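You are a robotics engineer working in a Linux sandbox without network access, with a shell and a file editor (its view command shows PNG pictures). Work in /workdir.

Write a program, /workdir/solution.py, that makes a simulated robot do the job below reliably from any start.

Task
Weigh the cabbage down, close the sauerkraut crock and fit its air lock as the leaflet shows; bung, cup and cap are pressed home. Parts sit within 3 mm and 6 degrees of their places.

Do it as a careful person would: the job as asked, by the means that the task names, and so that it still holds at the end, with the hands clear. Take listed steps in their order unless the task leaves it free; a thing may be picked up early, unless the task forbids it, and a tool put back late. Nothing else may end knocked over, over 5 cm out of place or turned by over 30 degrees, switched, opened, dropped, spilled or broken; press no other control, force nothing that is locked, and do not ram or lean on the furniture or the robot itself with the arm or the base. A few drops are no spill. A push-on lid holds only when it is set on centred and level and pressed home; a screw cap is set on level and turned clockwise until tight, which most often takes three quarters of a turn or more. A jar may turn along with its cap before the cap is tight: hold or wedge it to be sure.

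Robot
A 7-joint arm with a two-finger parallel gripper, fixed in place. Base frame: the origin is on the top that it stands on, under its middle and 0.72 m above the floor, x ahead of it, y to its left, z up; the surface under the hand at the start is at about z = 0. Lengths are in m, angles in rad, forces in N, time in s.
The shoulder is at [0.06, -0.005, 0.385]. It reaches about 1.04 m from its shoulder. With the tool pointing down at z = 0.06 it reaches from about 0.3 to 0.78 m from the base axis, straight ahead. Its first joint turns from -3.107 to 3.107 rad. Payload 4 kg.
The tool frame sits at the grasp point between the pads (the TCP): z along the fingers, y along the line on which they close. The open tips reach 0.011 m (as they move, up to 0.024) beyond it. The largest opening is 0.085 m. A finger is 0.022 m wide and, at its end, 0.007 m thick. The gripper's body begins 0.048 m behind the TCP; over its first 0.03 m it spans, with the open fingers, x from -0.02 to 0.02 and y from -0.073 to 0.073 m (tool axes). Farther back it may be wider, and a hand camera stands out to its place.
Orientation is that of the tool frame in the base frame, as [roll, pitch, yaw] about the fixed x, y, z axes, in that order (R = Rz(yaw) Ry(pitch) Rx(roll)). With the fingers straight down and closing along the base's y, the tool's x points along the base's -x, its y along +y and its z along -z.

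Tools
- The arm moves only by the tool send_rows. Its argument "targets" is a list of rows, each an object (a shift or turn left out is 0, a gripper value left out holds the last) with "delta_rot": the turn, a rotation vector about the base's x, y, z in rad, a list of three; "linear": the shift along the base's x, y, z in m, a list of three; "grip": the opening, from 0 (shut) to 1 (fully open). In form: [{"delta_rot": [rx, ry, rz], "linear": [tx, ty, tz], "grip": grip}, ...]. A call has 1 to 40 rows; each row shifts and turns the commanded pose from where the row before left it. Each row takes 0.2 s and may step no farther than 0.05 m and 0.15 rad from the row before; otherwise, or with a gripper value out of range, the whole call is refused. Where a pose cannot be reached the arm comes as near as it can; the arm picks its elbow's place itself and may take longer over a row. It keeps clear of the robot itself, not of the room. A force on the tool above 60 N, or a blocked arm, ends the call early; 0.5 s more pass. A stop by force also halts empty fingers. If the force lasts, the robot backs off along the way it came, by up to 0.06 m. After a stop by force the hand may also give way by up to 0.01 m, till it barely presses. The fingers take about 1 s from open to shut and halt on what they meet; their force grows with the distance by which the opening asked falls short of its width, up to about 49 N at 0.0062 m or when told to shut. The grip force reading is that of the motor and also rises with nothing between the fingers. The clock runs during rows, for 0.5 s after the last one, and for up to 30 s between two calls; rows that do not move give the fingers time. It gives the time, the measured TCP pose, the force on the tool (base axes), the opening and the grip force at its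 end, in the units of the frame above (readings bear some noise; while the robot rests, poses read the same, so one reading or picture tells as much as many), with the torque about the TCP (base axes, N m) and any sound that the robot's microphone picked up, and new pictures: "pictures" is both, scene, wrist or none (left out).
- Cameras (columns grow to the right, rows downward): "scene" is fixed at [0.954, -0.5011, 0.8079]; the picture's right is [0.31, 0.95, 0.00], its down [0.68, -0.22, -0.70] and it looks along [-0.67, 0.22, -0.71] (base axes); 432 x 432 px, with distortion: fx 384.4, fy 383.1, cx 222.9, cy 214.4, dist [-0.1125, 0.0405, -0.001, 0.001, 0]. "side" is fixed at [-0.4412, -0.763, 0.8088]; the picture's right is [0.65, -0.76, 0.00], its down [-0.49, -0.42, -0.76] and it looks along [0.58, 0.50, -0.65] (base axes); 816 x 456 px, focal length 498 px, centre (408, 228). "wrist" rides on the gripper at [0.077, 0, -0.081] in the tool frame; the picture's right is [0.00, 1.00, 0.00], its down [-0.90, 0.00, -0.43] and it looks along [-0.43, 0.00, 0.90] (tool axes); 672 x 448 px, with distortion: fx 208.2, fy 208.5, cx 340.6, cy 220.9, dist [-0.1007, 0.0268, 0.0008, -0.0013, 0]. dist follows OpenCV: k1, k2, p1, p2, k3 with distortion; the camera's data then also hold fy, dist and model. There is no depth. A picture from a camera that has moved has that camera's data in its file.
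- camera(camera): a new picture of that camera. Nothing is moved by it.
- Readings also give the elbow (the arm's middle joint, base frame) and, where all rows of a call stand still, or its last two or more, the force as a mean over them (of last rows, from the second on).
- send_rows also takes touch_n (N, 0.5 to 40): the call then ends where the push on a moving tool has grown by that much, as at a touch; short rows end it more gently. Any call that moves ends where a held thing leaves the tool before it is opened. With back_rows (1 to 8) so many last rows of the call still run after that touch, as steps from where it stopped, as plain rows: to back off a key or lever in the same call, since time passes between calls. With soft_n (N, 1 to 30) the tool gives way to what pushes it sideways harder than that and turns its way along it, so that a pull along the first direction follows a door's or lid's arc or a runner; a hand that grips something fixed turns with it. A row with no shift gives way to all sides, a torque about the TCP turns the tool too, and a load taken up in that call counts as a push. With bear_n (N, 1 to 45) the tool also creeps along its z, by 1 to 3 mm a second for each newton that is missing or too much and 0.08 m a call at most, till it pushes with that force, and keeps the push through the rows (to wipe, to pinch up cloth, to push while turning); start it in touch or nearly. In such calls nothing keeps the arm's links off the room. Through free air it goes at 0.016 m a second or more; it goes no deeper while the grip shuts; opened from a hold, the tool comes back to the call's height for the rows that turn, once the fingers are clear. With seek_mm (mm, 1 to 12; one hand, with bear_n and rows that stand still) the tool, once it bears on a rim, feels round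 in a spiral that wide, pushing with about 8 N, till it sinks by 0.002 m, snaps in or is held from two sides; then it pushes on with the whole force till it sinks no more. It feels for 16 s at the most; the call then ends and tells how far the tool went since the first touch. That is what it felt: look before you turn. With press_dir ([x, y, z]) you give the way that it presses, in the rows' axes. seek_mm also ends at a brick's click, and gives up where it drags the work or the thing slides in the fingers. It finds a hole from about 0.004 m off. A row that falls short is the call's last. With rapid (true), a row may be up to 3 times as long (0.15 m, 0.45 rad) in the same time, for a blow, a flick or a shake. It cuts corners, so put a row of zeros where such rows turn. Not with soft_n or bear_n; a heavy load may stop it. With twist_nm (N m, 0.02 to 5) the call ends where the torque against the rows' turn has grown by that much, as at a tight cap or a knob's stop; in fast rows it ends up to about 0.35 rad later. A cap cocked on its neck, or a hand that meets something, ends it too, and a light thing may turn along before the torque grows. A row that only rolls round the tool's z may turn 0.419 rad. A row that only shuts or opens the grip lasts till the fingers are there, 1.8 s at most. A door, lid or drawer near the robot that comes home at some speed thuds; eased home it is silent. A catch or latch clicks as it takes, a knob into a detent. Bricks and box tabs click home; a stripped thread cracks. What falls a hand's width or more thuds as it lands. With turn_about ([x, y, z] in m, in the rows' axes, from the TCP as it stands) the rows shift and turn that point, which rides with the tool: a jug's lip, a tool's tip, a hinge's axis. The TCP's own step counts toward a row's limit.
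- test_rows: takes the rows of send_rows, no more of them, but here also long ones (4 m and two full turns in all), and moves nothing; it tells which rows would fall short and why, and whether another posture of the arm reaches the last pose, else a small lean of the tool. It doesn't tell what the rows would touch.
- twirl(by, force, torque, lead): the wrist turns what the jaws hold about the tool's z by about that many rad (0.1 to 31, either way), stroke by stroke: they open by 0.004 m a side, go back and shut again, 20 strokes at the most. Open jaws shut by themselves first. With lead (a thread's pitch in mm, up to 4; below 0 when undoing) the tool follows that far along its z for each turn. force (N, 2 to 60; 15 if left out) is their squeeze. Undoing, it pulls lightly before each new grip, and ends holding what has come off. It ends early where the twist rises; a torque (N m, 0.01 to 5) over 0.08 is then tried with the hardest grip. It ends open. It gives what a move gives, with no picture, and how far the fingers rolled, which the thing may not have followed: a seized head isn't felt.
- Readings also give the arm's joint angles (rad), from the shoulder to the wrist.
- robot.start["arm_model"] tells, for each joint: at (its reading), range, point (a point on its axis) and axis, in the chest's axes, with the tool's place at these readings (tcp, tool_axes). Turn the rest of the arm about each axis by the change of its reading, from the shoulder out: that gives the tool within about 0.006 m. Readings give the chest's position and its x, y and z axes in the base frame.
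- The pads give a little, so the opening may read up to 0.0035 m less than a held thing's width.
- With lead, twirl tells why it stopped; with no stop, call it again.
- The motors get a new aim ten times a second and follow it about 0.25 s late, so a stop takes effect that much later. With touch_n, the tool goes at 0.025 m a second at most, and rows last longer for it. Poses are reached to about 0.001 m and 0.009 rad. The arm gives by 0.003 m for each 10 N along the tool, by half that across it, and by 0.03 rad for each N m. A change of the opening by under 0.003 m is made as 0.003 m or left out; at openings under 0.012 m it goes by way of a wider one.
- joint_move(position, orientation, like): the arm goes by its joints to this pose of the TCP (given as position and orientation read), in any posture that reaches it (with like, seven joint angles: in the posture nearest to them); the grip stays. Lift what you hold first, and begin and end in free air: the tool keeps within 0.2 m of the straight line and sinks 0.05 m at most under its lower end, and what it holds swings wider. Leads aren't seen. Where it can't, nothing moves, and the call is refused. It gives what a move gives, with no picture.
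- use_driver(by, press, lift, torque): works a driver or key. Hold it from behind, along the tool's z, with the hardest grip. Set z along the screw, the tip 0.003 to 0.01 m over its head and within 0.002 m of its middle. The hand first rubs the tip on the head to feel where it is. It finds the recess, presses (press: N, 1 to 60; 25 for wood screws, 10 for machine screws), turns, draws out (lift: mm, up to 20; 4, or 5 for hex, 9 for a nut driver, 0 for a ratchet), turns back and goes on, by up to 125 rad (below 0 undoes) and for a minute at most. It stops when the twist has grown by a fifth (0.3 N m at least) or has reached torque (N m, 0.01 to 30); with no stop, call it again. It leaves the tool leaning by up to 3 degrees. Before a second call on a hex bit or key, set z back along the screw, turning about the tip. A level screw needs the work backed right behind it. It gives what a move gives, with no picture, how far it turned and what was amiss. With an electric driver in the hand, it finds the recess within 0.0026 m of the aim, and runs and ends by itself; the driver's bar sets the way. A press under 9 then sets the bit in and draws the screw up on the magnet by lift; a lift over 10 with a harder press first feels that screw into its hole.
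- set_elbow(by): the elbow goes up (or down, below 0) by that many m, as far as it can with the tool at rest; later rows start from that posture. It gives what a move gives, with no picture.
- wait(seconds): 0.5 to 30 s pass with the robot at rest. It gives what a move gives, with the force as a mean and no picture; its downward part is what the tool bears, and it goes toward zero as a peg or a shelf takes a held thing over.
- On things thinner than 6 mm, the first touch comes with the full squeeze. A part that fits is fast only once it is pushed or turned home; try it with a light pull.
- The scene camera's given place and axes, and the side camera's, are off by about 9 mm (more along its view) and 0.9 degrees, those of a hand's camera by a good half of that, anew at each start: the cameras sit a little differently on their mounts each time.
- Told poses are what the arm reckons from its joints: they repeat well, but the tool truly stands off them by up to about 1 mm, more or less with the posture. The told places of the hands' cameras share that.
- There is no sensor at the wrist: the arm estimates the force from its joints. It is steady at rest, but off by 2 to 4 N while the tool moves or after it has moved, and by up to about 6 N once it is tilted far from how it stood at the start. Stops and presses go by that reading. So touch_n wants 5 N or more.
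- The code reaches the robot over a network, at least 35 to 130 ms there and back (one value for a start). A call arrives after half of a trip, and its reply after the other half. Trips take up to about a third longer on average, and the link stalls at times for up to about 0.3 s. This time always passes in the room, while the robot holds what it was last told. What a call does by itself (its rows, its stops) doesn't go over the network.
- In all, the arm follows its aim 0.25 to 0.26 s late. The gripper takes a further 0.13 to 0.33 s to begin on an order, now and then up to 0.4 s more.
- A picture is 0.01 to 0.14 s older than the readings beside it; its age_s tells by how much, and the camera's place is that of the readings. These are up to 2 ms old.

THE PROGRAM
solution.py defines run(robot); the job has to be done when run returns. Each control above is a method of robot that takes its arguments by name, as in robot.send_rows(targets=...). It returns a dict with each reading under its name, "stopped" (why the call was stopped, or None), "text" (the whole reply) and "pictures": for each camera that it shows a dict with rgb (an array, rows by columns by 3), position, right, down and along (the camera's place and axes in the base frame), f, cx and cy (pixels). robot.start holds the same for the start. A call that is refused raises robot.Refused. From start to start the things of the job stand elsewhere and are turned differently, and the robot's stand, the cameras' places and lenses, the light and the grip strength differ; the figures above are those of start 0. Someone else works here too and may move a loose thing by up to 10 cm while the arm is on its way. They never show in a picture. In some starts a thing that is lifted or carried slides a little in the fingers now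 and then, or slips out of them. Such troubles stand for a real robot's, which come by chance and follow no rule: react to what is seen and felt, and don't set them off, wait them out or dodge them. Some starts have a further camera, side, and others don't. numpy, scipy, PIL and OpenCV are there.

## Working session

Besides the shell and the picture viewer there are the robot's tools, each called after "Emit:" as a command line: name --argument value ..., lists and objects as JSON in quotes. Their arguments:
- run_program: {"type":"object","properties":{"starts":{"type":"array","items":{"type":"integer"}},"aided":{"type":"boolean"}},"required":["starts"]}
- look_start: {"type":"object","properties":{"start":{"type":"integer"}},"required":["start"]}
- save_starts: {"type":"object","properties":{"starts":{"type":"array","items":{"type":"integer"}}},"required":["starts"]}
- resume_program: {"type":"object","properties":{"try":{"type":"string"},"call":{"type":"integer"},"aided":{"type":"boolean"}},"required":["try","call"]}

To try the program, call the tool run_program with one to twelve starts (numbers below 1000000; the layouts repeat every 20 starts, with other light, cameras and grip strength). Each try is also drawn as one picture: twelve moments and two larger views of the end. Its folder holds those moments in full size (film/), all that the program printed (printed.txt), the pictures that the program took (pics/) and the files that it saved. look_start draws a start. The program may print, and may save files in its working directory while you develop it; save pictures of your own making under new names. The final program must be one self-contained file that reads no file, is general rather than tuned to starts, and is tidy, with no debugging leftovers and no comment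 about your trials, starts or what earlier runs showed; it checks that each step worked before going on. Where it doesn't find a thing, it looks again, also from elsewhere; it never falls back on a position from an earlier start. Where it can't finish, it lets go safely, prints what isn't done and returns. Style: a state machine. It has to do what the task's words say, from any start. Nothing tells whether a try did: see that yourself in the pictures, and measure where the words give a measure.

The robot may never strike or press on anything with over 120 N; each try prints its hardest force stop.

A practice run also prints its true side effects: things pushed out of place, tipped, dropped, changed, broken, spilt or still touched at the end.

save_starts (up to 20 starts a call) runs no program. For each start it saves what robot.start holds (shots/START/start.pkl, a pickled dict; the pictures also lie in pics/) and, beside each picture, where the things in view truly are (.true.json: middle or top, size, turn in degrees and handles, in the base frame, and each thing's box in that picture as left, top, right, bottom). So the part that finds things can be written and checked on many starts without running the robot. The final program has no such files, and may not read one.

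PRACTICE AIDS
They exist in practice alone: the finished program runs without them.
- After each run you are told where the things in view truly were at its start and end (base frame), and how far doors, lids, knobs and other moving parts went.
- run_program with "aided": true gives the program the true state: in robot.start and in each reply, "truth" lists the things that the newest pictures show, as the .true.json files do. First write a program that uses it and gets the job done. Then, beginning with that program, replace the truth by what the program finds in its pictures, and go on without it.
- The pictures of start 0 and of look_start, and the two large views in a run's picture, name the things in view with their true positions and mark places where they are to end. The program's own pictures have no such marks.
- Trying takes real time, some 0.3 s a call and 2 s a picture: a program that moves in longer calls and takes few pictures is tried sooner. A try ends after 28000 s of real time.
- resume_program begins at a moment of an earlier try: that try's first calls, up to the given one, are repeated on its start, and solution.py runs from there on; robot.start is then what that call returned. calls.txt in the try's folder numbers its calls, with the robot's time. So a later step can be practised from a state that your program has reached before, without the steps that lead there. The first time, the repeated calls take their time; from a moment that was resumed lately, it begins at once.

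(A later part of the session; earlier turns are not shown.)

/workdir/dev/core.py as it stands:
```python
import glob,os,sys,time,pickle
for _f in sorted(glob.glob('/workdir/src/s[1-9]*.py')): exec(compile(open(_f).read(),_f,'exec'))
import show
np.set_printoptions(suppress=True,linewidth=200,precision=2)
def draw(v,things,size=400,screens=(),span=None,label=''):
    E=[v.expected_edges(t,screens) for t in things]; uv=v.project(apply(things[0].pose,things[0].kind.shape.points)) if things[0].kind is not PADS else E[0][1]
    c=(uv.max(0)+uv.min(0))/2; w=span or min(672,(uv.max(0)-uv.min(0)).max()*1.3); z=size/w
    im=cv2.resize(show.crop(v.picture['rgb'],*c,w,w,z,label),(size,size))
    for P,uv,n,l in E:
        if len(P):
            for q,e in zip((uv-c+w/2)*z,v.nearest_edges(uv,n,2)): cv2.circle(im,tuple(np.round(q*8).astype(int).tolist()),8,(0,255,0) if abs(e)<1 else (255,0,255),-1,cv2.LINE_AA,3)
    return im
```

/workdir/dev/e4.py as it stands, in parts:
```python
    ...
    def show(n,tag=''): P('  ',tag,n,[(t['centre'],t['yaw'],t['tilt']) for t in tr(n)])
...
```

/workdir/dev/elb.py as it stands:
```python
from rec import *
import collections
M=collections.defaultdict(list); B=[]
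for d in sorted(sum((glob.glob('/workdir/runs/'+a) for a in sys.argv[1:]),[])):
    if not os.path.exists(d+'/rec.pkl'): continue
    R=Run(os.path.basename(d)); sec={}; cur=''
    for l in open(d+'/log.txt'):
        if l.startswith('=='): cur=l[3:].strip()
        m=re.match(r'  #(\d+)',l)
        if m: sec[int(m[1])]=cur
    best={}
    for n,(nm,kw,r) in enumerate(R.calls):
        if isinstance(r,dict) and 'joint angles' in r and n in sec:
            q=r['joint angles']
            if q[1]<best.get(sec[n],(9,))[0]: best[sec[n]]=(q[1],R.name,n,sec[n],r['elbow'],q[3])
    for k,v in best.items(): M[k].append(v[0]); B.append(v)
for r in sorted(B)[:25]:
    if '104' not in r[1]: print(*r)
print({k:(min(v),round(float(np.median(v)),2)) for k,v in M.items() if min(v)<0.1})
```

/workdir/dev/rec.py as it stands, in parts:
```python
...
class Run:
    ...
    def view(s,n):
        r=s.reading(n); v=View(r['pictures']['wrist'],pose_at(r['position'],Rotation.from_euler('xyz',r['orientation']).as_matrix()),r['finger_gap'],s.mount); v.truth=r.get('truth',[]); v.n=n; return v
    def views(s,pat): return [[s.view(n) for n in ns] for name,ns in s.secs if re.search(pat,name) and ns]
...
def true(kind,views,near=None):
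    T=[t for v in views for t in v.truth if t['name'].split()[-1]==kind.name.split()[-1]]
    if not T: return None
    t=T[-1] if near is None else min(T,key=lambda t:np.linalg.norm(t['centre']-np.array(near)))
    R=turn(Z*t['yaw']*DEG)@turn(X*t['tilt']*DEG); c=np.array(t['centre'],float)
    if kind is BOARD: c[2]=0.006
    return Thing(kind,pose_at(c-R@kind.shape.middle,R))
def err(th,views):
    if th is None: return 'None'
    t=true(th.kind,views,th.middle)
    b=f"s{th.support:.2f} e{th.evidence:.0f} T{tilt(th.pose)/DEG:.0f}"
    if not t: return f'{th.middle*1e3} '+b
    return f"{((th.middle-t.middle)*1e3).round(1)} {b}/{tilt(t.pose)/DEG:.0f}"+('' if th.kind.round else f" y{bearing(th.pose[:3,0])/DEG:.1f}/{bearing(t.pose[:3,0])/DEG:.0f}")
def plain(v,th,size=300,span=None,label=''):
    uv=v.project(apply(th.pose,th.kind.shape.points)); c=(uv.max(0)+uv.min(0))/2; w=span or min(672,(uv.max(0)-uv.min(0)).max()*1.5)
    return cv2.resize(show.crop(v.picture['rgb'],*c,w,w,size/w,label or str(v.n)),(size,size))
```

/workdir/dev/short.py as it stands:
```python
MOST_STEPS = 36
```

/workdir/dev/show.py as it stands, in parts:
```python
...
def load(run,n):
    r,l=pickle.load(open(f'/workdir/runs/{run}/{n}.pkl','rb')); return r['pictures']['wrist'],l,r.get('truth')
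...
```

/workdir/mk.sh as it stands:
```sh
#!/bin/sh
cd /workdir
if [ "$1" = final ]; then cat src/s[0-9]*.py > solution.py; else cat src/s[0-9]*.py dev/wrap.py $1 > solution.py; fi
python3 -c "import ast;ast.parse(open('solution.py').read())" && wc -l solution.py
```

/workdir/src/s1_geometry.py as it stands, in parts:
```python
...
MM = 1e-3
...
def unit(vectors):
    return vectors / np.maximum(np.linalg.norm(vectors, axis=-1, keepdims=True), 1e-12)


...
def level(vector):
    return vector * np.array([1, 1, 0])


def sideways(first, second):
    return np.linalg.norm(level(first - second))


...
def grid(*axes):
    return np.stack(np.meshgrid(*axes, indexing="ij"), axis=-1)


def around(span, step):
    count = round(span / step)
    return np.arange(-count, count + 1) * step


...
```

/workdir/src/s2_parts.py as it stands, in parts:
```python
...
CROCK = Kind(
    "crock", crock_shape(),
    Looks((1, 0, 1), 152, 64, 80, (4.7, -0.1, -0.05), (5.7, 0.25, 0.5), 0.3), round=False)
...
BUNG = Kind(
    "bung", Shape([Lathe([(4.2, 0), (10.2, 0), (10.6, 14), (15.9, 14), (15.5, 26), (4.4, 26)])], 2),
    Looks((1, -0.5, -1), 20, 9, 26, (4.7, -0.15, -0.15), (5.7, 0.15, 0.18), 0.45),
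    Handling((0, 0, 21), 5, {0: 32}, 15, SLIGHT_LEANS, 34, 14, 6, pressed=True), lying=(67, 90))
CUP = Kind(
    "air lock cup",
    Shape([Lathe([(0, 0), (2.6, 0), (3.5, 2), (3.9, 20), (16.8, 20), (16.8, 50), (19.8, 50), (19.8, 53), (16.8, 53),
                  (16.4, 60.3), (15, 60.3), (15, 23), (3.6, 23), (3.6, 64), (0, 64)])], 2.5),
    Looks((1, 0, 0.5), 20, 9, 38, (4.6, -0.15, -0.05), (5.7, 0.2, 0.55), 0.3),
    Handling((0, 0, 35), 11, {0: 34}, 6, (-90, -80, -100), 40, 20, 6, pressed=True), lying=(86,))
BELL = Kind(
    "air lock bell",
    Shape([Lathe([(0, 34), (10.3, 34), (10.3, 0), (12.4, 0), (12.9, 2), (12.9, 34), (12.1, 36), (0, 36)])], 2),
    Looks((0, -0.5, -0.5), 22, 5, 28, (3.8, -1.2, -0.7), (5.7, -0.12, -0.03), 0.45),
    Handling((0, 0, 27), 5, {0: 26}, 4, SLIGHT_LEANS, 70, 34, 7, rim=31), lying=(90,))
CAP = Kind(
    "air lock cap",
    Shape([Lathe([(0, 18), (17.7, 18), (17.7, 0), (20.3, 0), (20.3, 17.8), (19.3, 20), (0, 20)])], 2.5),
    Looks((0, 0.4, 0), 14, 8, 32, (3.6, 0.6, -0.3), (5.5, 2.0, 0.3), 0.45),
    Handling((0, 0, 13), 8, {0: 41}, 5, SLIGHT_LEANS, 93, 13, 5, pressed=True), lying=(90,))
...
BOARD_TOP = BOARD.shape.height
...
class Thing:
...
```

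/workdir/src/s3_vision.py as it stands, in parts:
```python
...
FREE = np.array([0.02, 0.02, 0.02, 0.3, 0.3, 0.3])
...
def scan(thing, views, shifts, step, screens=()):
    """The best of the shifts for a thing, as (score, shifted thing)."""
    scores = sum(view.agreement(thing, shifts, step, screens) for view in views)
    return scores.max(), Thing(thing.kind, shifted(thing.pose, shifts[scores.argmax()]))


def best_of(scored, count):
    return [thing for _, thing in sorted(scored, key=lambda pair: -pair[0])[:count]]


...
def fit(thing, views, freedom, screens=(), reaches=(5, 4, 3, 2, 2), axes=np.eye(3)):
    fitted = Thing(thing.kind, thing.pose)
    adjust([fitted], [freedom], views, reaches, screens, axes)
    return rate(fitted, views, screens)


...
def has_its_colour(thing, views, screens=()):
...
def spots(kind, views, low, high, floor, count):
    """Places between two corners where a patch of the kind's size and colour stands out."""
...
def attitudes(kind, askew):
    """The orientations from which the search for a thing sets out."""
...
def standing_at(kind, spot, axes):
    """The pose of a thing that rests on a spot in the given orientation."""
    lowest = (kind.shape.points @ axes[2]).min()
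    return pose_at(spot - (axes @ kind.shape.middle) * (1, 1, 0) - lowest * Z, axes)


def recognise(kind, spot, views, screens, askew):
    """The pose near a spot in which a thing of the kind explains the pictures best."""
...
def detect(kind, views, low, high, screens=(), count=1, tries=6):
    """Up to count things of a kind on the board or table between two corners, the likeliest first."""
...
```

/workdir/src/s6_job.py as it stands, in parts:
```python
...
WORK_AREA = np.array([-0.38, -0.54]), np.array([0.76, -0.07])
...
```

```bash
cd /workdir && f=$(grep -l "#271 t574 send6" runs/01[0-2]*/log.txt); echo $f; grep -B9 -A14 "#271 t574 send6" $f | cut -c1-220; cat dev/hist.py; grep -h '^!!' runs/012*/log.txt | sort | uniq -c; grep -h "^== CENTRE" runs/012*/log.txt | sort | uniq -c
```

```text
runs/011_start23/log.txt
  #265 t563 send1 [ 0.   0.  21.5]  -> [ 168.3 -213.9  299.9] F[ 1.6  1.4 -0.3] g33.7/31   
  #266 t565 join0 [0. 0. 0.]  -> [ 168.7 -214.5  298.6] F[-0.3  1.9 -0.5] g33.7/31 q[ 0.1  0.6  0.7  2.1  0.3  1.2 -2.4]  
  #267 t567 join0 [0. 0. 0.]  -> [ 167.9 -214.6  299. ] F[-0.2  0.9 -0.8] g33.7/31 q[ 0.1  1.   0.7  1.9  0.4  1.4 -2.5]  
  #268 t568 send1 [0. 0. 0.] {'pictures': 'wrist'} -> [ 168.1 -214.6  299. ] F[-0.2  0.8 -0.9] g33.7/31   
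 inhand cup [ 157.2 -217.2  294. ] T0.2 y-166.2 s0.72 e344 ERR [ 1.2 -0.2 -1. ] T1 y-77.0 | moved [0. 0. 0.] [0. 0. 0.] | plan  [ 1.2 -0.2 -1. ] T1 y-77.0
 -> INSERT cpu 0.3
== INSERT air lock cup
  #269 t570 send8 [  0.3   0.  -31.6] {'touch_n': 8} -> [ 168.3 -214.5  267.3] F[0.5 2.4 0.6] g33.7/31   
  #270 t572 send5 [  0.1  -0.1 -19.9] {'touch_n': 8} -> [ 168.4 -214.1  257.1] F[-0.6  1.8 -0.4] g33.7/31  row 5: TOUCH pos {'stopped in row 5': 'the force on the tool changed by as much as was asked; the commanded pose 
  #271 t574 send6 [0. 0. 0.] {'bear_n': 14} -> [ 168.6 -213.9  241.2] F[-0.9  1.5  1.6] g33.7/31   
  #272 t575 send3 [0. 0. 0.] {'grip': 48.0} -> [ 168.6 -214.9  241.2] F[-1.1  1.9  0.5] g49.0/0   
  #273 t576 send3 [ 0.   0.  61.5]  -> [ 168.2 -214.5  302.6] F[ 1.1  1.1 -1.6] g49.0/0 q[ 0.1  1.   0.7  1.9  0.3  1.4 -2.5]  
  #274 t579 send3 [0. 0. 0.] {'grip': 85.0} -> [ 168.3 -214.5  302.6] F[ 1.   1.1 -1.5] g85.3/0   
 -> PRESS cpu 0.1
== PRESS air lock cup
  #275 t581 send3 [0. 0. 0.] {'grip': 0.0} -> [ 168.3 -214.4  302.5] F[ 1.   1.2 -1.5] g0.0/39   
  #276 t582 send2 [ 0.   0.  26.5]  -> [ 168.1 -214.4  329.3] F[0.2 1.1 0.2] g0.0/39   
  #277 t584 join0 [0. 0. 0.]  -> [ 168.  -214.2  328.4] F[-0.6  1.7 -0.8] g0.0/38 q[-0.1  0.4  0.4  2.   0.4  1.4 -2.6]  
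  #278 t586 join0 [0. 0. 0.]  -> [ 168.7 -214.3  328.9] F[-1.   1.2 -0.3] g0.0/38 q[-0.7  0.1  0.1  2.1  0.3  1.2 -2.3]  
  #279 t591 send18 [-11.   -2.2 -17.3]  -> [ 156.9 -217.2  311.2] F[-0.8  0.2 -0.5] g0.0/38   
  #280 t592 send4 [  0.8   0.7 -14.5] {'touch_n': 8} -> [ 157.7 -215.8  296.5] F[ 0.4  1.4 -1.1] g0.0/39   
  #281 t593 send1 [-0.  -0.5  0.2]  -> [ 158.1 -216.6  296.9] F[ 1.   1.5 -1.2] g0.0/39   
  #282 t595 send6 [0. 0. 0.] {'bear_n': 25} -> [ 158.1 -217.5  291.6] F[-2.1  7.4 25.2] g0.0/41   {'heard': 'snap'}
  #283 t596 send1 [0.  0.  6.5]  -> [ 158.3 -217.8  291.7] F[0.5 1.4 6.8] g0.0/38   
from rec import *
# true offsets of fitted parts from the crock axis at each inspection
for d in sys.argv[1:]:
  for d in sorted(glob.glob('/workdir/runs/'+d)):
    R=Run(os.path.basename(d)); out=[]
    for name,ns in R.secs:
        if name.startswith('INSPECT') and ns and name.split()[-1] not in ('disc','weight'):
            T={t['name'].split()[-1]:np.array(t['centre'])*1e3 for n in ns for t in R.calls[n][2]['truth']}; c=T['crock']
            f=lambda k,b:f'{k[0]}{T[k][0]-b[0]:.0f},{T[k][1]-b[1]:.0f}' if k in T and T[k][2]>150 else ''
            out.append(f"{name.split()[-1]}: c{c[0]:.0f},{c[1]:.0f} {f('gasket',c)} {f('lid',c)} {f('bell',T.get('cup',c))}".strip())
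    print(R.name,' | '.join(out))
      1 !! Not done: air lock cap
      7 !! The crock is closed and its air lock is fitted.
      1 !! grasp: the gasket is no longer between the fingers
      1 !! locate: the arm did not get where it was sent
      1 !! press: the arm did not get where it was sent
     14 !! survey: the arm did not get where it was sent
      1 == CENTRE air lock cap
```

```bash
cd /workdir && ./mk.sh dev/short.py
```

```text
1810 solution.py
```

Emit:
run_program --starts '[104,108,109,110,111,112,113,114]'

```text
start 104: the program ran to its end; ended at 588 s after 277 calls; force stops 0; side effects: none; picture: runs/016_start104/film.png
truly, at the start (base frame, m): sauerkraut crock middle [0.165, -0.22, 0.09], turned -1.0 degrees; pressing disc middle [0.013, -0.404, 0.035], turned 50.0 degrees; half weight middle [0.205, -0.388, 0.031], turned 90.0 degrees; half weight middle [-0.165, -0.398, 0.031], turned -162.0 degrees; rubber gasket middle [0.348, -0.237, 0.017], turned -2.0 degrees; crock lid middle [-0.182, -0.26, 0.036], turned -1.0 degrees; air lock bell middle [0.328, -0.431, 0.03], turned 59.0 degrees; rubber bung middle [0.126, -0.456, 0.025], turned 91.0 degrees; air lock cup middle [0.651, -0.261, 0.018], turned 6.0 degrees; air lock cap middle [0.602, -0.367, 0.019], turned 169.0 degrees; crock leaflet middle [0.464, 0.073, 0.133], turned -8.0 degrees; radio tuning knob middle [0.259, 0.253, 0.226], turned to 0.0 degrees (shut 0.0, open 270.0)
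truly, at the end (base frame, m): sauerkraut crock middle [0.165, -0.22, 0.09], turned -1.0 degrees; pressing disc middle [0.166, -0.22, 0.133], turned 80.0 degrees; half weight middle [0.166, -0.192, 0.137], turned -1.0 degrees; half weight middle [0.165, -0.249, 0.137], turned 179.0 degrees; rubber gasket middle [0.165, -0.222, 0.167], turned -64.0 degrees; crock lid middle [0.165, -0.221, 0.187], turned 73.0 degrees; air lock bell middle [0.166, -0.221, 0.252], turned 59.0 degrees; rubber bung middle [0.165, -0.221, 0.21], turned 97.0 degrees; air lock cup middle [0.165, -0.221, 0.235], turned 48.0 degrees; air lock cap middle [0.165, -0.221, 0.266], turned -161.0 degrees; crock board middle [0.164, -0.295, 0.017], turned -1.0 degrees
truly, parts that move: radio tuning knob turns from 0 (shut) to 270 (open) degrees: 0 at the start, 0 to 0 on the way, 0 at the end; microwave timer dial turns from 0 (shut) to 300 (open) degrees: 0 at the start, 0 to 0 on the way, 0 at the end; microwave power dial turns from 0 (shut) to 180 (open) degrees: 180 at the start, 180 to 180 on the way, 180 at the end; radio volume knob turns from 0 (shut) to 270 (open) degrees: 0 at the start, 0 to 0 on the way, 0 at the end
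The crock is closed and its air lock is fitted.

start 108: the program ran to its end; ended at 611 s after 301 calls; force stops 0; side effects: none; picture: runs/016_start108/film.png
truly, at the start (base frame, m): sauerkraut crock middle [0.155, -0.213, 0.09], turned 0.0 degrees; pressing disc middle [0.151, -0.397, 0.035], turned 116.0 degrees; half weight middle [0.002, -0.324, 0.031], turned 94.0 degrees; half weight middle [-0.223, -0.407, 0.031], turned 2.0 degrees; rubber gasket middle [0.36, -0.273, 0.017], turned 0.0 degrees; crock lid middle [-0.192, -0.259, 0.036], turned 0.0 degrees; air lock bell middle [0.568, -0.282, 0.03], turned -34.0 degrees; rubber bung middle [0.381, -0.419, 0.025], turned -146.0 degrees; air lock cup middle [0.66, -0.363, 0.018], turned -2.0 degrees; air lock cap middle [0.347, -0.147, 0.022], turned 175.0 degrees; crock board middle [0.155, -0.288, 0.017], turned 0.0 degrees
truly, at the end (base frame, m): sauerkraut crock middle [0.155, -0.213, 0.09], turned 0.0 degrees; pressing disc middle [0.154, -0.213, 0.133], turned 131.0 degrees; half weight middle [0.155, -0.184, 0.137], turned 0.0 degrees; half weight middle [0.155, -0.242, 0.137], turned -180.0 degrees; rubber gasket middle [0.155, -0.213, 0.167], turned -30.0 degrees; crock lid middle [0.155, -0.213, 0.187], turned 30.0 degrees; air lock bell middle [0.156, -0.213, 0.252], turned -65.0 degrees; rubber bung middle [0.155, -0.213, 0.21], turned -145.0 degrees; air lock cup middle [0.155, -0.213, 0.235], turned -169.0 degrees; air lock cap middle [0.155, -0.213, 0.266], turned 145.0 degrees; crock board middle [0.155, -0.288, 0.017], turned 0.0 degrees; crock leaflet middle [0.422, 0.043, 0.133], turned -16.0 degrees
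truly, parts that move: microwave power dial turns from 0 (shut) to 180 (open) degrees: 180 at the start, 180 to 180 on the way, 180 at the end; microwave timer dial turns from 0 (shut) to 300 (open) degrees: 0 at the start, 0 to 0 on the way, 0 at the end; radio volume knob turns from 0 (shut) to 270 (open) degrees: 0 at the start, 0 to 0 on the way, 0 at the end; radio tuning knob turns from 0 (shut) to 270 (open) degrees: 0 at the start, 0 to 0 on the way, 0 at the end
carry: the lid slipped out of the fingers
The crock is closed and its air lock is fitted.

start 109: the program ran to its end; ended at 601 s after 297 calls; force stops 0; side effects: none; picture: runs/016_start109/film.png
truly, at the start (base frame, m): sauerkraut crock middle [0.141, -0.221, 0.09], turned 0.0 degrees; pressing disc middle [-0.044, -0.277, 0.035], turned 0.0 degrees; half weight middle [0.171, -0.356, 0.031], turned -175.0 degrees; half weight middle [-0.11, -0.416, 0.031], turned 132.0 degrees; rubber gasket middle [0.363, -0.243, 0.017], turned -94.0 degrees; crock lid middle [-0.206, -0.268, 0.036], turned 0.0 degrees; air lock bell middle [0.569, -0.281, 0.03], turned -54.0 degrees; rubber bung middle [0.348, -0.389, 0.025], turned -146.0 degrees; air lock cup middle [0.422, -0.446, 0.03], turned -104.0 degrees; air lock cap middle [0.253, -0.431, 0.022], turned -3.0 degrees; crock leaflet middle [0.404, 0.043, 0.133], turned 7.0 degrees
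truly, at the end (base frame, m): sauerkraut crock middle [0.141, -0.221, 0.09], turned 0.0 degrees; pressing disc middle [0.141, -0.221, 0.133], turned 31.0 degrees; half weight middle [0.142, -0.249, 0.137], turned -179.0 degrees; half weight middle [0.141, -0.192, 0.137], turned 1.0 degrees; rubber gasket middle [0.142, -0.221, 0.167], turned -75.0 degrees; crock lid middle [0.141, -0.222, 0.187], turned 61.0 degrees; air lock bell middle [0.141, -0.222, 0.252], turned -100.0 degrees; rubber bung middle [0.141, -0.222, 0.21], turned -161.0 degrees; air lock cup middle [0.141, -0.222, 0.235], turned 120.0 degrees; air lock cap middle [0.141, -0.222, 0.266], turned -15.0 degrees; crock board middle [0.142, -0.296, 0.017], turned 0.0 degrees; crock leaflet middle [0.404, 0.043, 0.133], turned 7.0 degrees
truly, parts that move: microwave timer dial turns from 0 (shut) to 300 (open) degrees: 0 at the start, 0 to 0 on the way, 0 at the end; microwave power dial turns from 0 (shut) to 180 (open) degrees: 180 at the start, 180 to 180 on the way, 180 at the end; radio volume knob turns from 0 (shut) to 270 (open) degrees: 0 at the start, 0 to 0 on the way, 0 at the end; radio tuning knob turns from 0 (shut) to 270 (open) degrees: 0 at the start, 0 to 0 on the way, 0 at the end
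The crock is closed and its air lock is fitted.

start 110: the program ran to its end; ended at 774 s after 358 calls; force stops 0; side effects: none; picture: runs/016_start110/film.png
truly, at the start (base frame, m): sauerkraut crock middle [0.147, -0.222, 0.09], turned 0.0 degrees; pressing disc middle [0.038, -0.434, 0.035], turned 75.0 degrees; half weight middle [0.175, -0.401, 0.031], turned 97.0 degrees; half weight middle [-0.191, -0.454, 0.031], turned 167.0 degrees; rubber gasket middle [0.351, -0.284, 0.017], turned 0.0 degrees; crock lid middle [-0.2, -0.264, 0.036], turned 0.0 degrees; air lock bell middle [0.407, -0.459, 0.03], turned 166.0 degrees; rubber bung middle [0.322, -0.149, 0.025], turned 112.0 degrees; air lock cup middle [0.451, -0.402, 0.03], turned -145.0 degrees; air lock cap middle [0.542, -0.339, 0.022], turned 1.0 degrees; crock board middle [0.146, -0.297, 0.017], turned 0.0 degrees
truly, at the end (base frame, m): sauerkraut crock middle [0.147, -0.222, 0.09], turned 0.0 degrees; pressing disc middle [0.147, -0.222, 0.133], turned 90.0 degrees; half weight middle [0.147, -0.193, 0.137], turned 0.0 degrees; half weight middle [0.147, -0.251, 0.137], turned 180.0 degrees; rubber gasket middle [0.147, -0.223, 0.167], turned 61.0 degrees; crock lid middle [0.147, -0.223, 0.187], turned 59.0 degrees; air lock bell middle [0.148, -0.223, 0.252], turned 151.0 degrees; rubber bung middle [0.147, -0.223, 0.21], turned 67.0 degrees; air lock cup middle [0.147, -0.223, 0.235], turned -90.0 degrees; air lock cap middle [0.147, -0.223, 0.266], turned -45.0 degrees; crock board middle [0.146, -0.297, 0.017], turned 0.0 degrees
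truly, parts that move: microwave power dial turns from 0 (shut) to 180 (open) degrees: 180 at the start, 180 to 180 on the way, 180 at the end; microwave timer dial turns from 0 (shut) to 300 (open) degrees: 0 at the start, 0 to 0 on the way, 0 at the end; radio volume knob turns from 0 (shut) to 270 (open) degrees: 0 at the start, 0 to 0 on the way, 0 at the end; radio tuning knob turns from 0 (shut) to 270 (open) degrees: 0 at the start, 0 to 0 on the way, 0 at the end
grasp: the gasket is no longer between the fingers
locate: the air lock cup is not where it was looked for
The crock is closed and its air lock is fitted.

start 111: the program ran to its end; ended at 804 s after 361 calls; force stops 0; side effects: none; picture: runs/016_start111/film.png
truly, at the start (base frame, m): sauerkraut crock middle [0.151, -0.235, 0.09], turned 0.0 degrees; pressing disc middle [-0.034, -0.289, 0.035], turned 0.0 degrees; half weight middle [0.111, -0.392, 0.031], turned 123.0 degrees; half weight middle [-0.049, -0.436, 0.031], turned -76.0 degrees; rubber gasket middle [0.356, -0.296, 0.017], turned 0.0 degrees; crock lid middle [-0.196, -0.278, 0.036], turned 0.0 degrees; air lock bell middle [0.618, -0.314, 0.012], turned 88.0 degrees; rubber bung middle [0.529, -0.446, 0.025], turned 28.0 degrees; air lock cup middle [0.31, -0.162, 0.03], turned -40.0 degrees; air lock cap middle [0.36, -0.455, 0.022], turned 140.0 degrees; crock board middle [0.151, -0.31, 0.017], turned 0.0 degrees
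truly, at the end (base frame, m): sauerkraut crock middle [0.151, -0.235, 0.09], turned 0.0 degrees; pressing disc middle [0.151, -0.235, 0.133], turned 29.0 degrees; half weight middle [0.151, -0.206, 0.137], turned 0.0 degrees; half weight middle [0.151, -0.264, 0.137], turned -180.0 degrees; rubber gasket middle [0.152, -0.235, 0.167], turned -29.0 degrees; crock lid middle [0.151, -0.235, 0.187], turned 59.0 degrees; air lock bell middle [0.151, -0.235, 0.252], turned 158.0 degrees; rubber bung middle [0.151, -0.235, 0.21], turned -8.0 degrees; air lock cup middle [0.151, -0.235, 0.235], turned 120.0 degrees; air lock cap middle [0.151, -0.235, 0.266], turned 125.0 degrees; crock board middle [0.151, -0.31, 0.017], turned 0.0 degrees
truly, parts that move: microwave power dial turns from 0 (shut) to 180 (open) degrees: 180 at the start, 180 to 180 on the way, 180 at the end; microwave timer dial turns from 0 (shut) to 300 (open) degrees: 0 at the start, 0 to 0 on the way, 0 at the end; radio tuning knob turns from 0 (shut) to 270 (open) degrees: 0 at the start, 0 to 0 on the way, 0 at the end; radio volume knob turns from 0 (shut) to 270 (open) degrees: 0 at the start, 0 to 0 on the way, 0 at the end
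The crock is closed and its air lock is fitted.

start 112: the program ran to its end; ended at 615 s after 286 calls; force stops 0; side effects: none; picture: runs/016_start112/film.png
truly, at the start (base frame, m): sauerkraut crock middle [0.167, -0.22, 0.09], turned -1.0 degrees; pressing disc middle [-0.019, -0.271, 0.035], turned -1.0 degrees; half weight middle [-0.001, -0.452, 0.031], turned 124.0 degrees; half weight middle [-0.237, -0.412, 0.031], turned 153.0 degrees; rubber gasket middle [0.371, -0.283, 0.017], turned -1.0 degrees; crock lid middle [-0.18, -0.259, 0.036], turned -1.0 degrees; air lock bell middle [0.572, -0.432, 0.03], turned 16.0 degrees; rubber bung middle [0.155, -0.385, 0.025], turned 17.0 degrees; air lock cup middle [0.363, -0.178, 0.03], turned 103.0 degrees; air lock cap middle [0.559, -0.309, 0.022], turned 69.0 degrees; crock leaflet middle [0.426, 0.001, 0.133], turned -1.0 degrees
truly, at the end (base frame, m): sauerkraut crock middle [0.167, -0.22, 0.09], turned -1.0 degrees; pressing disc middle [0.167, -0.219, 0.133], turned 43.0 degrees; half weight middle [0.167, -0.191, 0.137], turned -1.0 degrees; half weight middle [0.165, -0.248, 0.137], turned 178.0 degrees; rubber gasket middle [0.169, -0.22, 0.167], turned -17.0 degrees; crock lid middle [0.168, -0.22, 0.187], turned 73.0 degrees; air lock bell middle [0.168, -0.22, 0.252], turned -2.0 degrees; rubber bung middle [0.168, -0.22, 0.21], turned 31.0 degrees; air lock cup middle [0.168, -0.22, 0.235], turned -75.0 degrees; air lock cap middle [0.168, -0.22, 0.266], turned 39.0 degrees; crock leaflet middle [0.426, 0.001, 0.133], turned -1.0 degrees; crock board middle [0.166, -0.295, 0.017], turned -1.0 degrees
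truly, parts that move: microwave power dial turns from 0 (shut) to 180 (open) degrees: 180 at the start, 180 to 180 on the way, 180 at the end; microwave timer dial turns from 0 (shut) to 300 (open) degrees: 0 at the start, 0 to 0 on the way, 0 at the end; radio volume knob turns from 0 (shut) to 270 (open) degrees: 0 at the start, 0 to 0 on the way, 0 at the end; radio tuning knob turns from 0 (shut) to 270 (open) degrees: 0 at the start, 0 to 0 on the way, 0 at the end
The crock is closed and its air lock is fitted.

start 113: the program ran to its end; ended at 599 s after 293 calls; force stops 0; side effects: none; picture: runs/016_start113/film.png
truly, at the start (base frame, m): sauerkraut crock middle [0.137, -0.226, 0.09], turned 1.0 degrees; pressing disc middle [0.157, -0.419, 0.035], turned -107.0 degrees; half weight middle [0.005, -0.452, 0.031], turned 139.0 degrees; half weight middle [-0.148, -0.434, 0.031], turned 27.0 degrees; rubber gasket middle [0.353, -0.255, 0.017], turned -20.0 degrees; crock lid middle [-0.21, -0.276, 0.036], turned 1.0 degrees; air lock bell middle [0.533, -0.441, 0.03], turned 27.0 degrees; rubber bung middle [-0.029, -0.301, 0.025], turned 159.0 degrees; air lock cup middle [0.366, -0.445, 0.03], turned -56.0 degrees; air lock cap middle [0.56, -0.269, 0.022], turned -64.0 degrees; crock leaflet middle [0.48, 0.073, 0.133], turned -13.0 degrees
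truly, at the end (base frame, m): sauerkraut crock middle [0.137, -0.226, 0.09], turned 1.0 degrees; pressing disc middle [0.137, -0.226, 0.133], turned 134.0 degrees; half weight middle [0.138, -0.256, 0.137], turned -179.0 degrees; half weight middle [0.136, -0.198, 0.137], turned 1.0 degrees; rubber gasket middle [0.136, -0.226, 0.167], turned -78.0 degrees; crock lid middle [0.137, -0.227, 0.187], turned 61.0 degrees; air lock bell middle [0.137, -0.227, 0.252], turned -1.0 degrees; rubber bung middle [0.137, -0.227, 0.21], turned -171.0 degrees; air lock cup middle [0.137, -0.227, 0.235], turned 120.0 degrees; air lock cap middle [0.137, -0.227, 0.266], turned -108.0 degrees; crock board middle [0.138, -0.301, 0.017], turned 1.0 degrees
truly, parts that move: microwave timer dial turns from 0 (shut) to 300 (open) degrees: 0 at the start, 0 to 0 on the way, 0 at the end; microwave power dial turns from 0 (shut) to 180 (open) degrees: 180 at the start, 180 to 180 on the way, 180 at the end
grasp: the pressing disc is no longer between the fingers
The crock is closed and its air lock is fitted.

start 114: the program ran to its end; ended at 575 s after 285 calls; force stops 0; side effects: none; picture: runs/016_start114/film.png
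truly, at the start (base frame, m): sauerkraut crock middle [0.175, -0.226, 0.09], turned 1.0 degrees; pressing disc middle [-0.009, -0.285, 0.035], turned 1.0 degrees; half weight middle [0.044, -0.444, 0.031], turned 117.0 degrees; half weight middle [-0.19, -0.43, 0.031], turned 41.0 degrees; rubber gasket middle [0.363, -0.205, 0.017], turned -174.0 degrees; crock lid middle [-0.171, -0.278, 0.036], turned 1.0 degrees; air lock bell middle [0.137, -0.421, 0.03], turned -5.0 degrees; rubber bung middle [0.357, -0.444, 0.025], turned 134.0 degrees; air lock cup middle [0.239, -0.417, 0.03], turned 95.0 degrees; air lock cap middle [0.481, -0.356, 0.022], turned -20.0 degrees; crock leaflet middle [0.408, 0.022, 0.133], turned 6.0 degrees; crock board middle [0.177, -0.301, 0.017], turned 1.0 degrees
truly, at the end (base frame, m): sauerkraut crock middle [0.175, -0.226, 0.09], turned 1.0 degrees; pressing disc middle [0.175, -0.226, 0.133], turned 47.0 degrees; half weight middle [0.176, -0.255, 0.137], turned -179.0 degrees; half weight middle [0.175, -0.197, 0.137], turned 1.0 degrees; rubber gasket middle [0.175, -0.226, 0.167], turned 113.0 degrees; crock lid middle [0.175, -0.226, 0.187], turned 77.0 degrees; air lock bell middle [0.175, -0.226, 0.252], turned 12.0 degrees; rubber bung middle [0.175, -0.226, 0.21], turned 142.0 degrees; air lock cup middle [0.175, -0.226, 0.235], turned -75.0 degrees; air lock cap middle [0.175, -0.226, 0.266], turned -33.0 degrees; crock board middle [0.177, -0.301, 0.017], turned 1.0 degrees; crock leaflet middle [0.408, 0.022, 0.133], turned 6.0 degrees
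truly, parts that move: microwave power dial turns from 0 (shut) to 180 (open) degrees: 180 at the start, 180 to 180 on the way, 180 at the end; microwave timer dial turns from 0 (shut) to 300 (open) degrees: 0 at the start, 0 to 0 on the way, 0 at the end; radio volume knob turns from 0 (shut) to 270 (open) degrees: 0 at the start, 0 to 0 on the way, 0 at the end
The crock is closed and its air lock is fitted.
```

```bash
cd /workdir; for s in 110 111 108; do echo "### $s"; grep -E '^(==|!!| ->| located| survey)' runs/016_start$s/log.txt | tr '\n' ' ' | sed 's/== /\n/g; s/  */ /g' | grep -vE '^(GRASP|CARRY|INSERT|INSPECT|PRESS)[a-z ]* -> [A-Z_]* cpu [0-2]\.' | cut -c1-900; done; cd dev; python3 elb.py '016*' | head -5
```

```text
### 110

SURVEY pressing disc survey crock [ 146.8 -222.2 89.6] T0.0 y-0.1 s0.84 e5091 survey board [ 146.1 -296.4 6. ] T0.0 y-0.3 s0.69 e2008 survey disc [ 38.4 -434.7 35.3] T0.0 y-0.0 s0.84 e757 survey weight [ 174.7 -401. 30. ] T0.0 y96.8 s0.87 e755 survey weight [-189.9 -453.7 30.7] T0.0 y167.3 s0.72 e611 survey gasket [ 351.7 -283.4 15.8] T0.0 y-0.0 s0.93 e1414 survey lid [-199.8 -265.2 36.7] T0.0 y-0.0 s0.80 e844 survey bung [ 322.6 -147.9 23.5] T5.6 y0.2 s0.70 e145 survey cap [ 542.7 -339.3 20.8] T2.6 y-0.0 s0.88 e256 -> LOCATE cpu 23.6 
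LOCATE pressing disc located disc [ 38.3 -434.5 35.3] T0.0 y-0.0 s0.83 e919 -> GRASP cpu 0.2 
LOCATE half weight located weight [ 174.9 -400.9 30.4] T0.0 y97.0 s0.84 e1042 -> GRASP cpu 0.5 
LOCATE half weight located weight [-190.7 -453.6 30.7] T0.0 y166.7 s0.74 e781 -> GRASP cpu 0.5 
LOCATE gasket located gasket [ 351.5 -283.4 16.8] T0.0 y0.0 s0.86 e2044 -> GRASP cpu 0.2 
GRASP gasket !! grasp: the gasket is no longer between the fingers -> RECOVER cpu 0.2 
RECOVER gasket -> LOCATE cpu 0.0 
LOCATE gasket -> LOCATE cpu 0.4 
LOCATE gasket located gasket [ 339.3 -329.7 16.9] T0.0 y-0.0 s0.84 e1955 -> GRASP cpu 0.4 
LOCATE lid located lid [-200.4 -264.7 36. ] T0.0 y-0.0 s0.86 e1392 -> GRASP cpu 0.3 
LOCATE bung located bung [ 322.5 -149.2 24.8] T0.0 y0.0 s0.82 e366 -> GRASP cpu 2.7 
LOCATE air lock cup -> LOCATE cpu 4.3 
LOCATE air lock cup -> LOCATE cpu 4.9 
LOCATE air lock cup -> LOCATE cpu 4.9 
LOCATE air lock cup !! locate: the air lock cup is not where it was looked for -> RECOVER cpu 0.0 
RECOVER air lock cup -> SURVEY cpu 0.0 
SURVEY air lock cup survey crock [ 146.8 -222.1 89.6] T0.0 y-0.5 s0.84 e5091 survey board [ 146.1 -296.4 6. ] T0.0 y-0.3 s0.69 e2008 survey cup [ 451. -402. 29.5] T86.8 y32.8 s0.51 e196 survey bell [ 407.5 -459.1 30.3] T0.2 y0.0 s0.78 e187 survey cap [ 542.6 -339.1 21.5] T0.8 y-0.0 s0.85 e348 -> LOCATE cpu 6.8 
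LOCATE air lock cup located cup [ 451. -402. 29.7] T86.9 y32.9 s0.76 e575 -> GRASP cpu 2.0 
SET_DOWN air lock cup -> REALIGN cpu 0.1 
REALIGN air lock cup -> LOCATE cpu 0.5 
LOCATE air lock cup located cup [ 380.5 -340.7 29.8] T86.8 y-41.7 s0.77 e567 -> GRASP cpu 2.5 
LOCATE air lock bell located bell [ 407.3 -459.1 30.3] T0.0 y-0.0 s0.87 e318 -> GRASP cpu 1.0 
LOCATE air lock cap located cap [ 542.4 -339.1 22.2] T0.0 y0.0 s0.87 e429 -> GRASP cpu 0.9 
LEAVE air lock cap -> END cpu 0.0 !! The crock is closed and its air lock is fitted. 
### 111

SURVEY pressing disc survey crock [ 150.7 -234.5 89.6] T0.0 y0.0 s0.86 e4786 survey board [ 149.1 -308.6 6. ] T0.0 y-0.3 s0.75 e2331 survey disc [ -33.8 -288.4 36.1] T0.0 y0.0 s0.87 e618 survey weight [ 110.8 -391.4 30.6] T0.0 y122.8 s0.87 e673 survey weight [ -48.8 -435.1 31.5] T0.0 y-75.8 s0.80 e654 survey gasket [ 355.4 -295.9 16.2] T0.0 y0.0 s0.93 e1354 survey lid [-195.3 -277.7 37.6] T0.0 y-0.0 s0.83 e885 survey bung [ 528.7 -445.5 24.2] T3.9 y0.0 s0.73 e216 survey bell [ 617.6 -313.7 10.3] T93.3 y-177.9 s0.87 e198 survey cap [ 359.2 -454.8 21.4] T1.1 y0.0 s0.83 e266 survey stand [ 495.2 -282.2 21.9] T0.0 y0.0 s0.82 e209 -> LOCATE cpu 23.7 
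LOCATE pressing disc located disc [ -34.3 -288.1 35.2] T0.0 y-0.0 s0.86 e873 -> GRASP cpu 0.3 
LOCATE half weight located weight [ 110.8 -391.3 30. ] T0.0 y122.8 s0.87 e966 -> GRASP cpu 0.5 
LOCATE half weight located weight [ -49. -435.5 30.1] T0.0 y-76.0 s0.82 e921 -> GRASP cpu 0.5 
LOCATE gasket located gasket [ 355.3 -295.4 16.4] T0.0 y-0.0 s0.87 e1920 -> GRASP cpu 0.2 
LOCATE lid located lid [-195.8 -277.6 35.8] T0.0 y0.0 s0.88 e1358 -> GRASP cpu 0.3 
LOCATE bung located bung [ 528.4 -445.4 24.5] T0.0 y-0.0 s0.89 e380 -> GRASP cpu 2.6 
LOCATE air lock cup -> LOCATE cpu 5.4 
LOCATE air lock cup -> LOCATE cpu 4.6 
LOCATE air lock cup located cup [ 309.1 -161.6 29.8] T86.6 y-36.4 s0.78 e532 -> GRASP cpu 2.6 
SET_DOWN air lock cup -> LOCATE cpu 0.1 
LOCATE air lock cup located cup [ 279.5 -380. 29.9] T86.3 y-0.0 s0.78 e563 -> GRASP cpu 2.5 
LOCATE air lock bell located bell [ 616.9 -313.9 12.2] T89.4 y2.7 s0.90 e429 -> GRASP cpu 1.2 
GRASP air lock bell -> CARRY cpu 4.9 
SET_DOWN air lock bell -> LOCATE cpu 0.1 
LOCATE air lock bell located bell [ 280.6 -379.3 24.8] T88.9 y-0.6 s0.90 e458 -> GRASP cpu 1.1 
GRASP air lock bell -> CARRY cpu 3.5 
SET_DOWN air lock bell -> LOCATE cpu 0.1 
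LOCATE air lock bell located bell [ 259.6 -378.3 30. ] T0.0 y-0.0 s0.89 e296 -> GRASP cpu 1.0 
LOCATE air lock cap located cap [ 359.6 -454.6 21.8] T0.0 y0.0 s0.86 e382 -> GRASP cpu 1.1 
LEAVE air lock cap -> END cpu 0.0 !! The crock is closed and its air lock is fitted. 
### 108

SURVEY pressing disc survey crock [ 154.9 -213.1 89.5] T0.0 y0.4 s0.86 e4918 survey board [ 154.3 -287.1 6. ] T0.0 y0.2 s0.79 e2550 survey disc [ 151.8 -397.2 35. ] T0.0 y-0.0 s0.85 e694 survey weight [ 2.8 -324.3 30.5] T0.0 y93.8 s0.89 e703 survey weight [-221.4 -407. 30.9] T0.0 y1.4 s0.85 e632 survey gasket [ 360.6 -272.5 16.8] T0.0 y-0.0 s0.96 e1400 survey lid [-191.1 -259.5 36.6] T0.0 y-0.0 s0.85 e903 survey bung [ 381.9 -419.1 25.1] T1.7 y0.0 s0.77 e213 survey cup [ 660.9 -362.5 17.3] T85.5 y-11.5 s0.61 e226 survey bell [ 568.2 -281.7 30.5] T0.8 y-0.0 s0.86 e174 survey cap [ 348.3 -146.9 22.5] T1.0 y0.0 s0.89 e224 survey stand [ 500.4 -257.6 22.5] T0.0 y-0.0 s0.85 e218 -> LOCATE cpu 19.9 
LOCATE pressing disc located disc [ 151.4 -397. 35.2] T0.0 y0.0 s0.87 e904 -> GRASP cpu 0.3 
LOCATE half weight located weight [ 2.2 -324. 30.2] T0.0 y93.8 s0.87 e1039 -> GRASP cpu 0.4 
LOCATE half weight located weight [-222.5 -406.9 30.2] T0.0 y1.4 s0.75 e759 -> GRASP cpu 0.5 
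LOCATE gasket located gasket [ 359.8 -272. 17. ] T0.0 y-0.0 s0.90 e2058 -> GRASP cpu 0.3 
LOCATE lid located lid [-192.1 -258.8 36.1] T0.0 y-0.0 s0.81 e1214 -> GRASP cpu 0.3 
CARRY lid !! carry: the lid slipped out of the fingers -> RECOVER cpu 0.0 
RECOVER lid -> LOCATE cpu 0.0 
LOCATE lid located lid [-190.7 -260. 36.2] T0.0 y0.0 s0.88 e1394 -> GRASP cpu 0.3 
LOCATE bung located bung [ 381.3 -418.9 24.9] T0.0 y0.0 s0.91 e407 -> GRASP cpu 2.4 
LOCATE air lock cup located cup [ 660.4 -362.5 17.8] T86.6 y-11.8 s0.86 e597 -> GRASP cpu 2.8 
LOCATE air lock bell located bell [ 568.1 -281.8 30.1] T0.0 y-0.0 s0.91 e309 -> GRASP cpu 1.0 
LOCATE air lock cap located cap [ 347.7 -146.4 21.9] T0.0 y0.0 s0.89 e409 -> GRASP cpu 1.0 
LEAVE air lock cap -> END cpu 0.0 !! The crock is closed and its air lock is fitted. 
-0.099 016_start108 264 INSPECT air lock bell [0.0231, 0.0109, 0.8042] 2.244
-0.093 016_start110 320 INSPECT air lock bell [0.026, 0.0099, 0.804] 2.241
-0.089 016_start113 291 INSPECT air lock cap [0.0272, 0.008, 0.8043] 2.244
-0.082 016_start108 237 PRESS air lock cup [0.0329, 0.02, 0.8041] 2.253
-0.08 016_start109 258 INSPECT air lock bell [0.0341, 0.0181, 0.8042] 2.239
```

```bash
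cd /workdir/dev && ls ../shots | tr '\n' ' '; cat > t11.py <<'E'
from rec import *
import json
def layout(n):
    T={}
    for f in glob.glob(f'/workdir/shots/{n%20}/**/*.true.json',recursive=True):
        j=json.load(open(f)); j=j if isinstance(j,list) else j.get('things',j)
        for t in j: T[(t['name'],tuple(t.get('centre',t.get('middle',[0]))))]=t
    return list(T.values())
if __name__=='__main__':
  for d in sorted(sum((glob.glob('/workdir/runs/'+a) for a in sys.argv[1:]),[])):
    R=Run(os.path.basename(d)); V=R.views('SURVEY')[0][:7]; S=V[:4]; L=layout(int(d.split('start')[1]))
    for v in V: v.truth=L
    c=[true(CROCK,V)]; out=[]
    for k in (BUNG,CUP,BELL,CAP):
        t=true(k,V); f=detect(k,S,*WORK_AREA,c)
        if f and sideways(f[0].middle,t.middle)<0.012: continue
        sp=spots(k,S,*WORK_AREA,BOARD_TOP,30); dd=[sideways(p,t.middle) for p in sp]; i=int(np.argmin(dd))
        r=recognise(k,sp[i],S,c,False)
        out.append(f'{k.name} got {[err(x,V) for x in f]} rank {i} d{dd[i]*1e3:.0f} {err(r,V)} col {has_its_colour(r,S,c)}')
    print(R.name,out,flush=True)
E
(python3 t11.py '012*' '010*' '009*' > /tmp/a.txt 2>&1 & python3 t11.py '016*' '011*' > /tmp/b.txt 2>&1; wait); cat /tmp/a.txt /tmp/b.txt
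```

```text
0 1 10 11 12 13 14 15 16 17 18 19 2 3 4 5 6 7 8 9 009_start10 []
009_start2 []
009_start5 []
010_start12 ['air lock cup got [] rank 0 d13 [ 6.7  4.8 -5. ] s0.28 e-23 T2/86 col True']
010_start13 []
010_start2 ['air lock cup got [] rank 0 d6 [  3.3 -10.1  10.4] s0.30 e-8 T167/86 col True']
010_start8 []
012_start100 []
012_start101 ['air lock cup got [] rank 0 d4 [-8.  -8.5  6. ] s0.24 e-68 T150/86 col True']
012_start102 []
012_start103 []
012_start104 []
012_start105 ['air lock cup got [] rank 0 d9 [ 8.9 -2.1  5.8] s0.29 e-12 T154/86 col True']
012_start106 []
012_start107 []
011_start14 ["air lock cup got ['[13.2  1.3  7.7] s0.36 e31 T177/86'] rank 0 d6 [13.2  1.3  7.7] s0.36 e31 T177/86 col True"]
011_start15 []
011_start16 []
011_start18 ['air lock cup got [] rank 0 d6 [-7.3 -7.5 12. ] s0.24 e-61 T154/86 col True']
011_start22 ['air lock cup got [] rank 0 d9 [ 7.9 -9.5 -7.8] s0.29 e-12 T31/86 col True']
011_start23 []
011_start42 ['air lock cup got [] rank 0 d4 [ -2.4 -13.8  10.1] s0.26 e-30 T150/86 col True']
011_start6 ["air lock cup got ['[ 14.    0.1 -15.7] s0.36 e36 T78/86'] rank 1 d18 [ 14.    0.1 -15.7] s0.36 e36 T78/86 col True"]
016_start104 []
016_start108 []
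016_start109 []
016_start110 ['air lock cup got [] rank 6 d4 [ 0.  -0.  -1.1] s0.53 e168 T85/86 col True', 'air lock bell got [] rank 0 d9 [ 0.5 -0.  -0.5] s0.77 e176 T1/0 col False']
016_start111 ['air lock cup got [] rank 1 d3 [-7.1 -7.5  0.9] s0.29 e-12 T176/86 col True']
016_start112 []
016_start113 []
016_start114 []
```

```bash
cd /workdir/dev && cat > t12.py <<'E'
from t11 import *
ims=[]
for name in '010_start12 010_start2 012_start101 012_start105 011_start14 011_start18 011_start22 011_start42 011_start6 016_start111 016_start110'.split():
    R=Run(name); V=R.views('SURVEY')[0][:7]; S=V[:4]; L=layout(int(name.split('start')[1]))
    for v in V: v.truth=L
    c=[true(CROCK,V)]; t=true(CUP,V); W=[w for w in R.views('LOCATE air lock cup') if sideways(w[0].tool[:3,3],t.middle)<0.08][0]
    g=recognise(CUP,level(t.middle)+BOARD_TOP*Z,W,c,False)
    views=sorted(S,key=lambda view:-unit(view.eye-t.middle)[2])[:3]
    f=fit(g,views,FREE,c)
    step,span=3*MM,12*MM; shifts=grid(around(span,step),around(span,step),around(12*MM,6*MM)-3*MM).reshape(-1,3)
    sp=spots(CUP,S,*WORK_AREA,BOARD_TOP,30); spot=min(sp,key=lambda p:sideways(p,t.middle))
    G=best_of([scan(Thing(CUP,standing_at(CUP,spot,a)),views[:2],shifts,step,c) for a in attitudes(CUP,False)],99)
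    F=[fit(x,views,FREE,c) for x in G]; i=int(np.argmax([x.evidence for x in F]))
    print(name,'close',err(g,V),'| survey from true',err(f,V),'| best rank',i,err(F[i],V))
    ims+=[plain(views[0],g,260,110,name[4:])]
show.grid(ims,6)
E
python3 t12.py
```

```text
010_start12 close [0.2 0.3 0. ] s0.78 e685 T86/86 | survey from true [1.  0.1 0.1] s0.59 e150 T86/86 | best rank 4 [ 1.2 -0.2  0.9] s0.58 e148 T86/86
010_start2 close [ 0.8  0.1 -1. ] s0.75 e519 T87/86 | survey from true [ 1.  -0.9 -0.9] s0.48 e97 T86/86 | best rank 4 [ 1.  -1.2 -0.4] s0.48 e93 T85/86
012_start101 close [-0.4 -0.  -0.3] s0.67 e473 T86/86 | survey from true [-0.2 -0.  -0.7] s0.44 e107 T86/86 | best rank 12 [-0.2 -0.1 -0.9] s0.44 e110 T87/86
012_start105 close [ 0.2 -0.7 -0.1] s0.78 e668 T86/86 | survey from true [ 0.8 -0.6 -0.7] s0.56 e153 T85/86 | best rank 15 [ 0.9 -0.6 -0.8] s0.56 e152 T85/86
011_start14 close [ 1.5 -0.   0.5] s0.73 e546 T87/86 | survey from true [ 1.6  0.  -1.2] s0.59 e232 T86/86 | best rank 7 [ 1.6  0.  -1.4] s0.58 e225 T86/86
011_start18 close [1.3 0.7 0.3] s0.71 e541 T87/86 | survey from true [ 2.   0.6 -1.1] s0.47 e111 T85/86 | best rank 22 [ 2.2  0.5 -1.3] s0.46 e104 T86/86
011_start22 close [ 0.6 -0.7 -0.6] s0.76 e551 T86/86 | survey from true [ 1.6 -1.5 -0.2] s0.48 e93 T86/86 | best rank 6 [ 2.  -1.4 -0.2] s0.49 e98 T85/86
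011_start42 close [ 0.1 -0.   0.5] s0.69 e475 T86/86 | survey from true [ 0.4 -0.2  0.8] s0.45 e79 T87/86 | best rank 10 [ 0.5 -0.1  0.5] s0.46 e80 T88/86
011_start6 close [-1.1  0.4 -0.9] s0.70 e558 T87/86 | survey from true [-0.8  1.  -1.7] s0.54 e207 T87/86 | best rank 9 [ 13.4  -0.5 -15.6] s0.35 e25 T82/86
016_start111 close [-0.9  0.4 -0.3] s0.78 e528 T87/86 | survey from true [-0.5 -0.3  0. ] s0.56 e121 T87/86 | best rank 31 [-0.7 -0.  -0.4] s0.56 e121 T87/86
016_start110 close [-0.  -0.  -0.3] s0.77 e579 T87/86 | survey from true [ 0.   0.  -1.2] s0.53 e172 T85/86 | best rank 0 [ 0.1  0.  -1.3] s0.53 e169 T85/86
```

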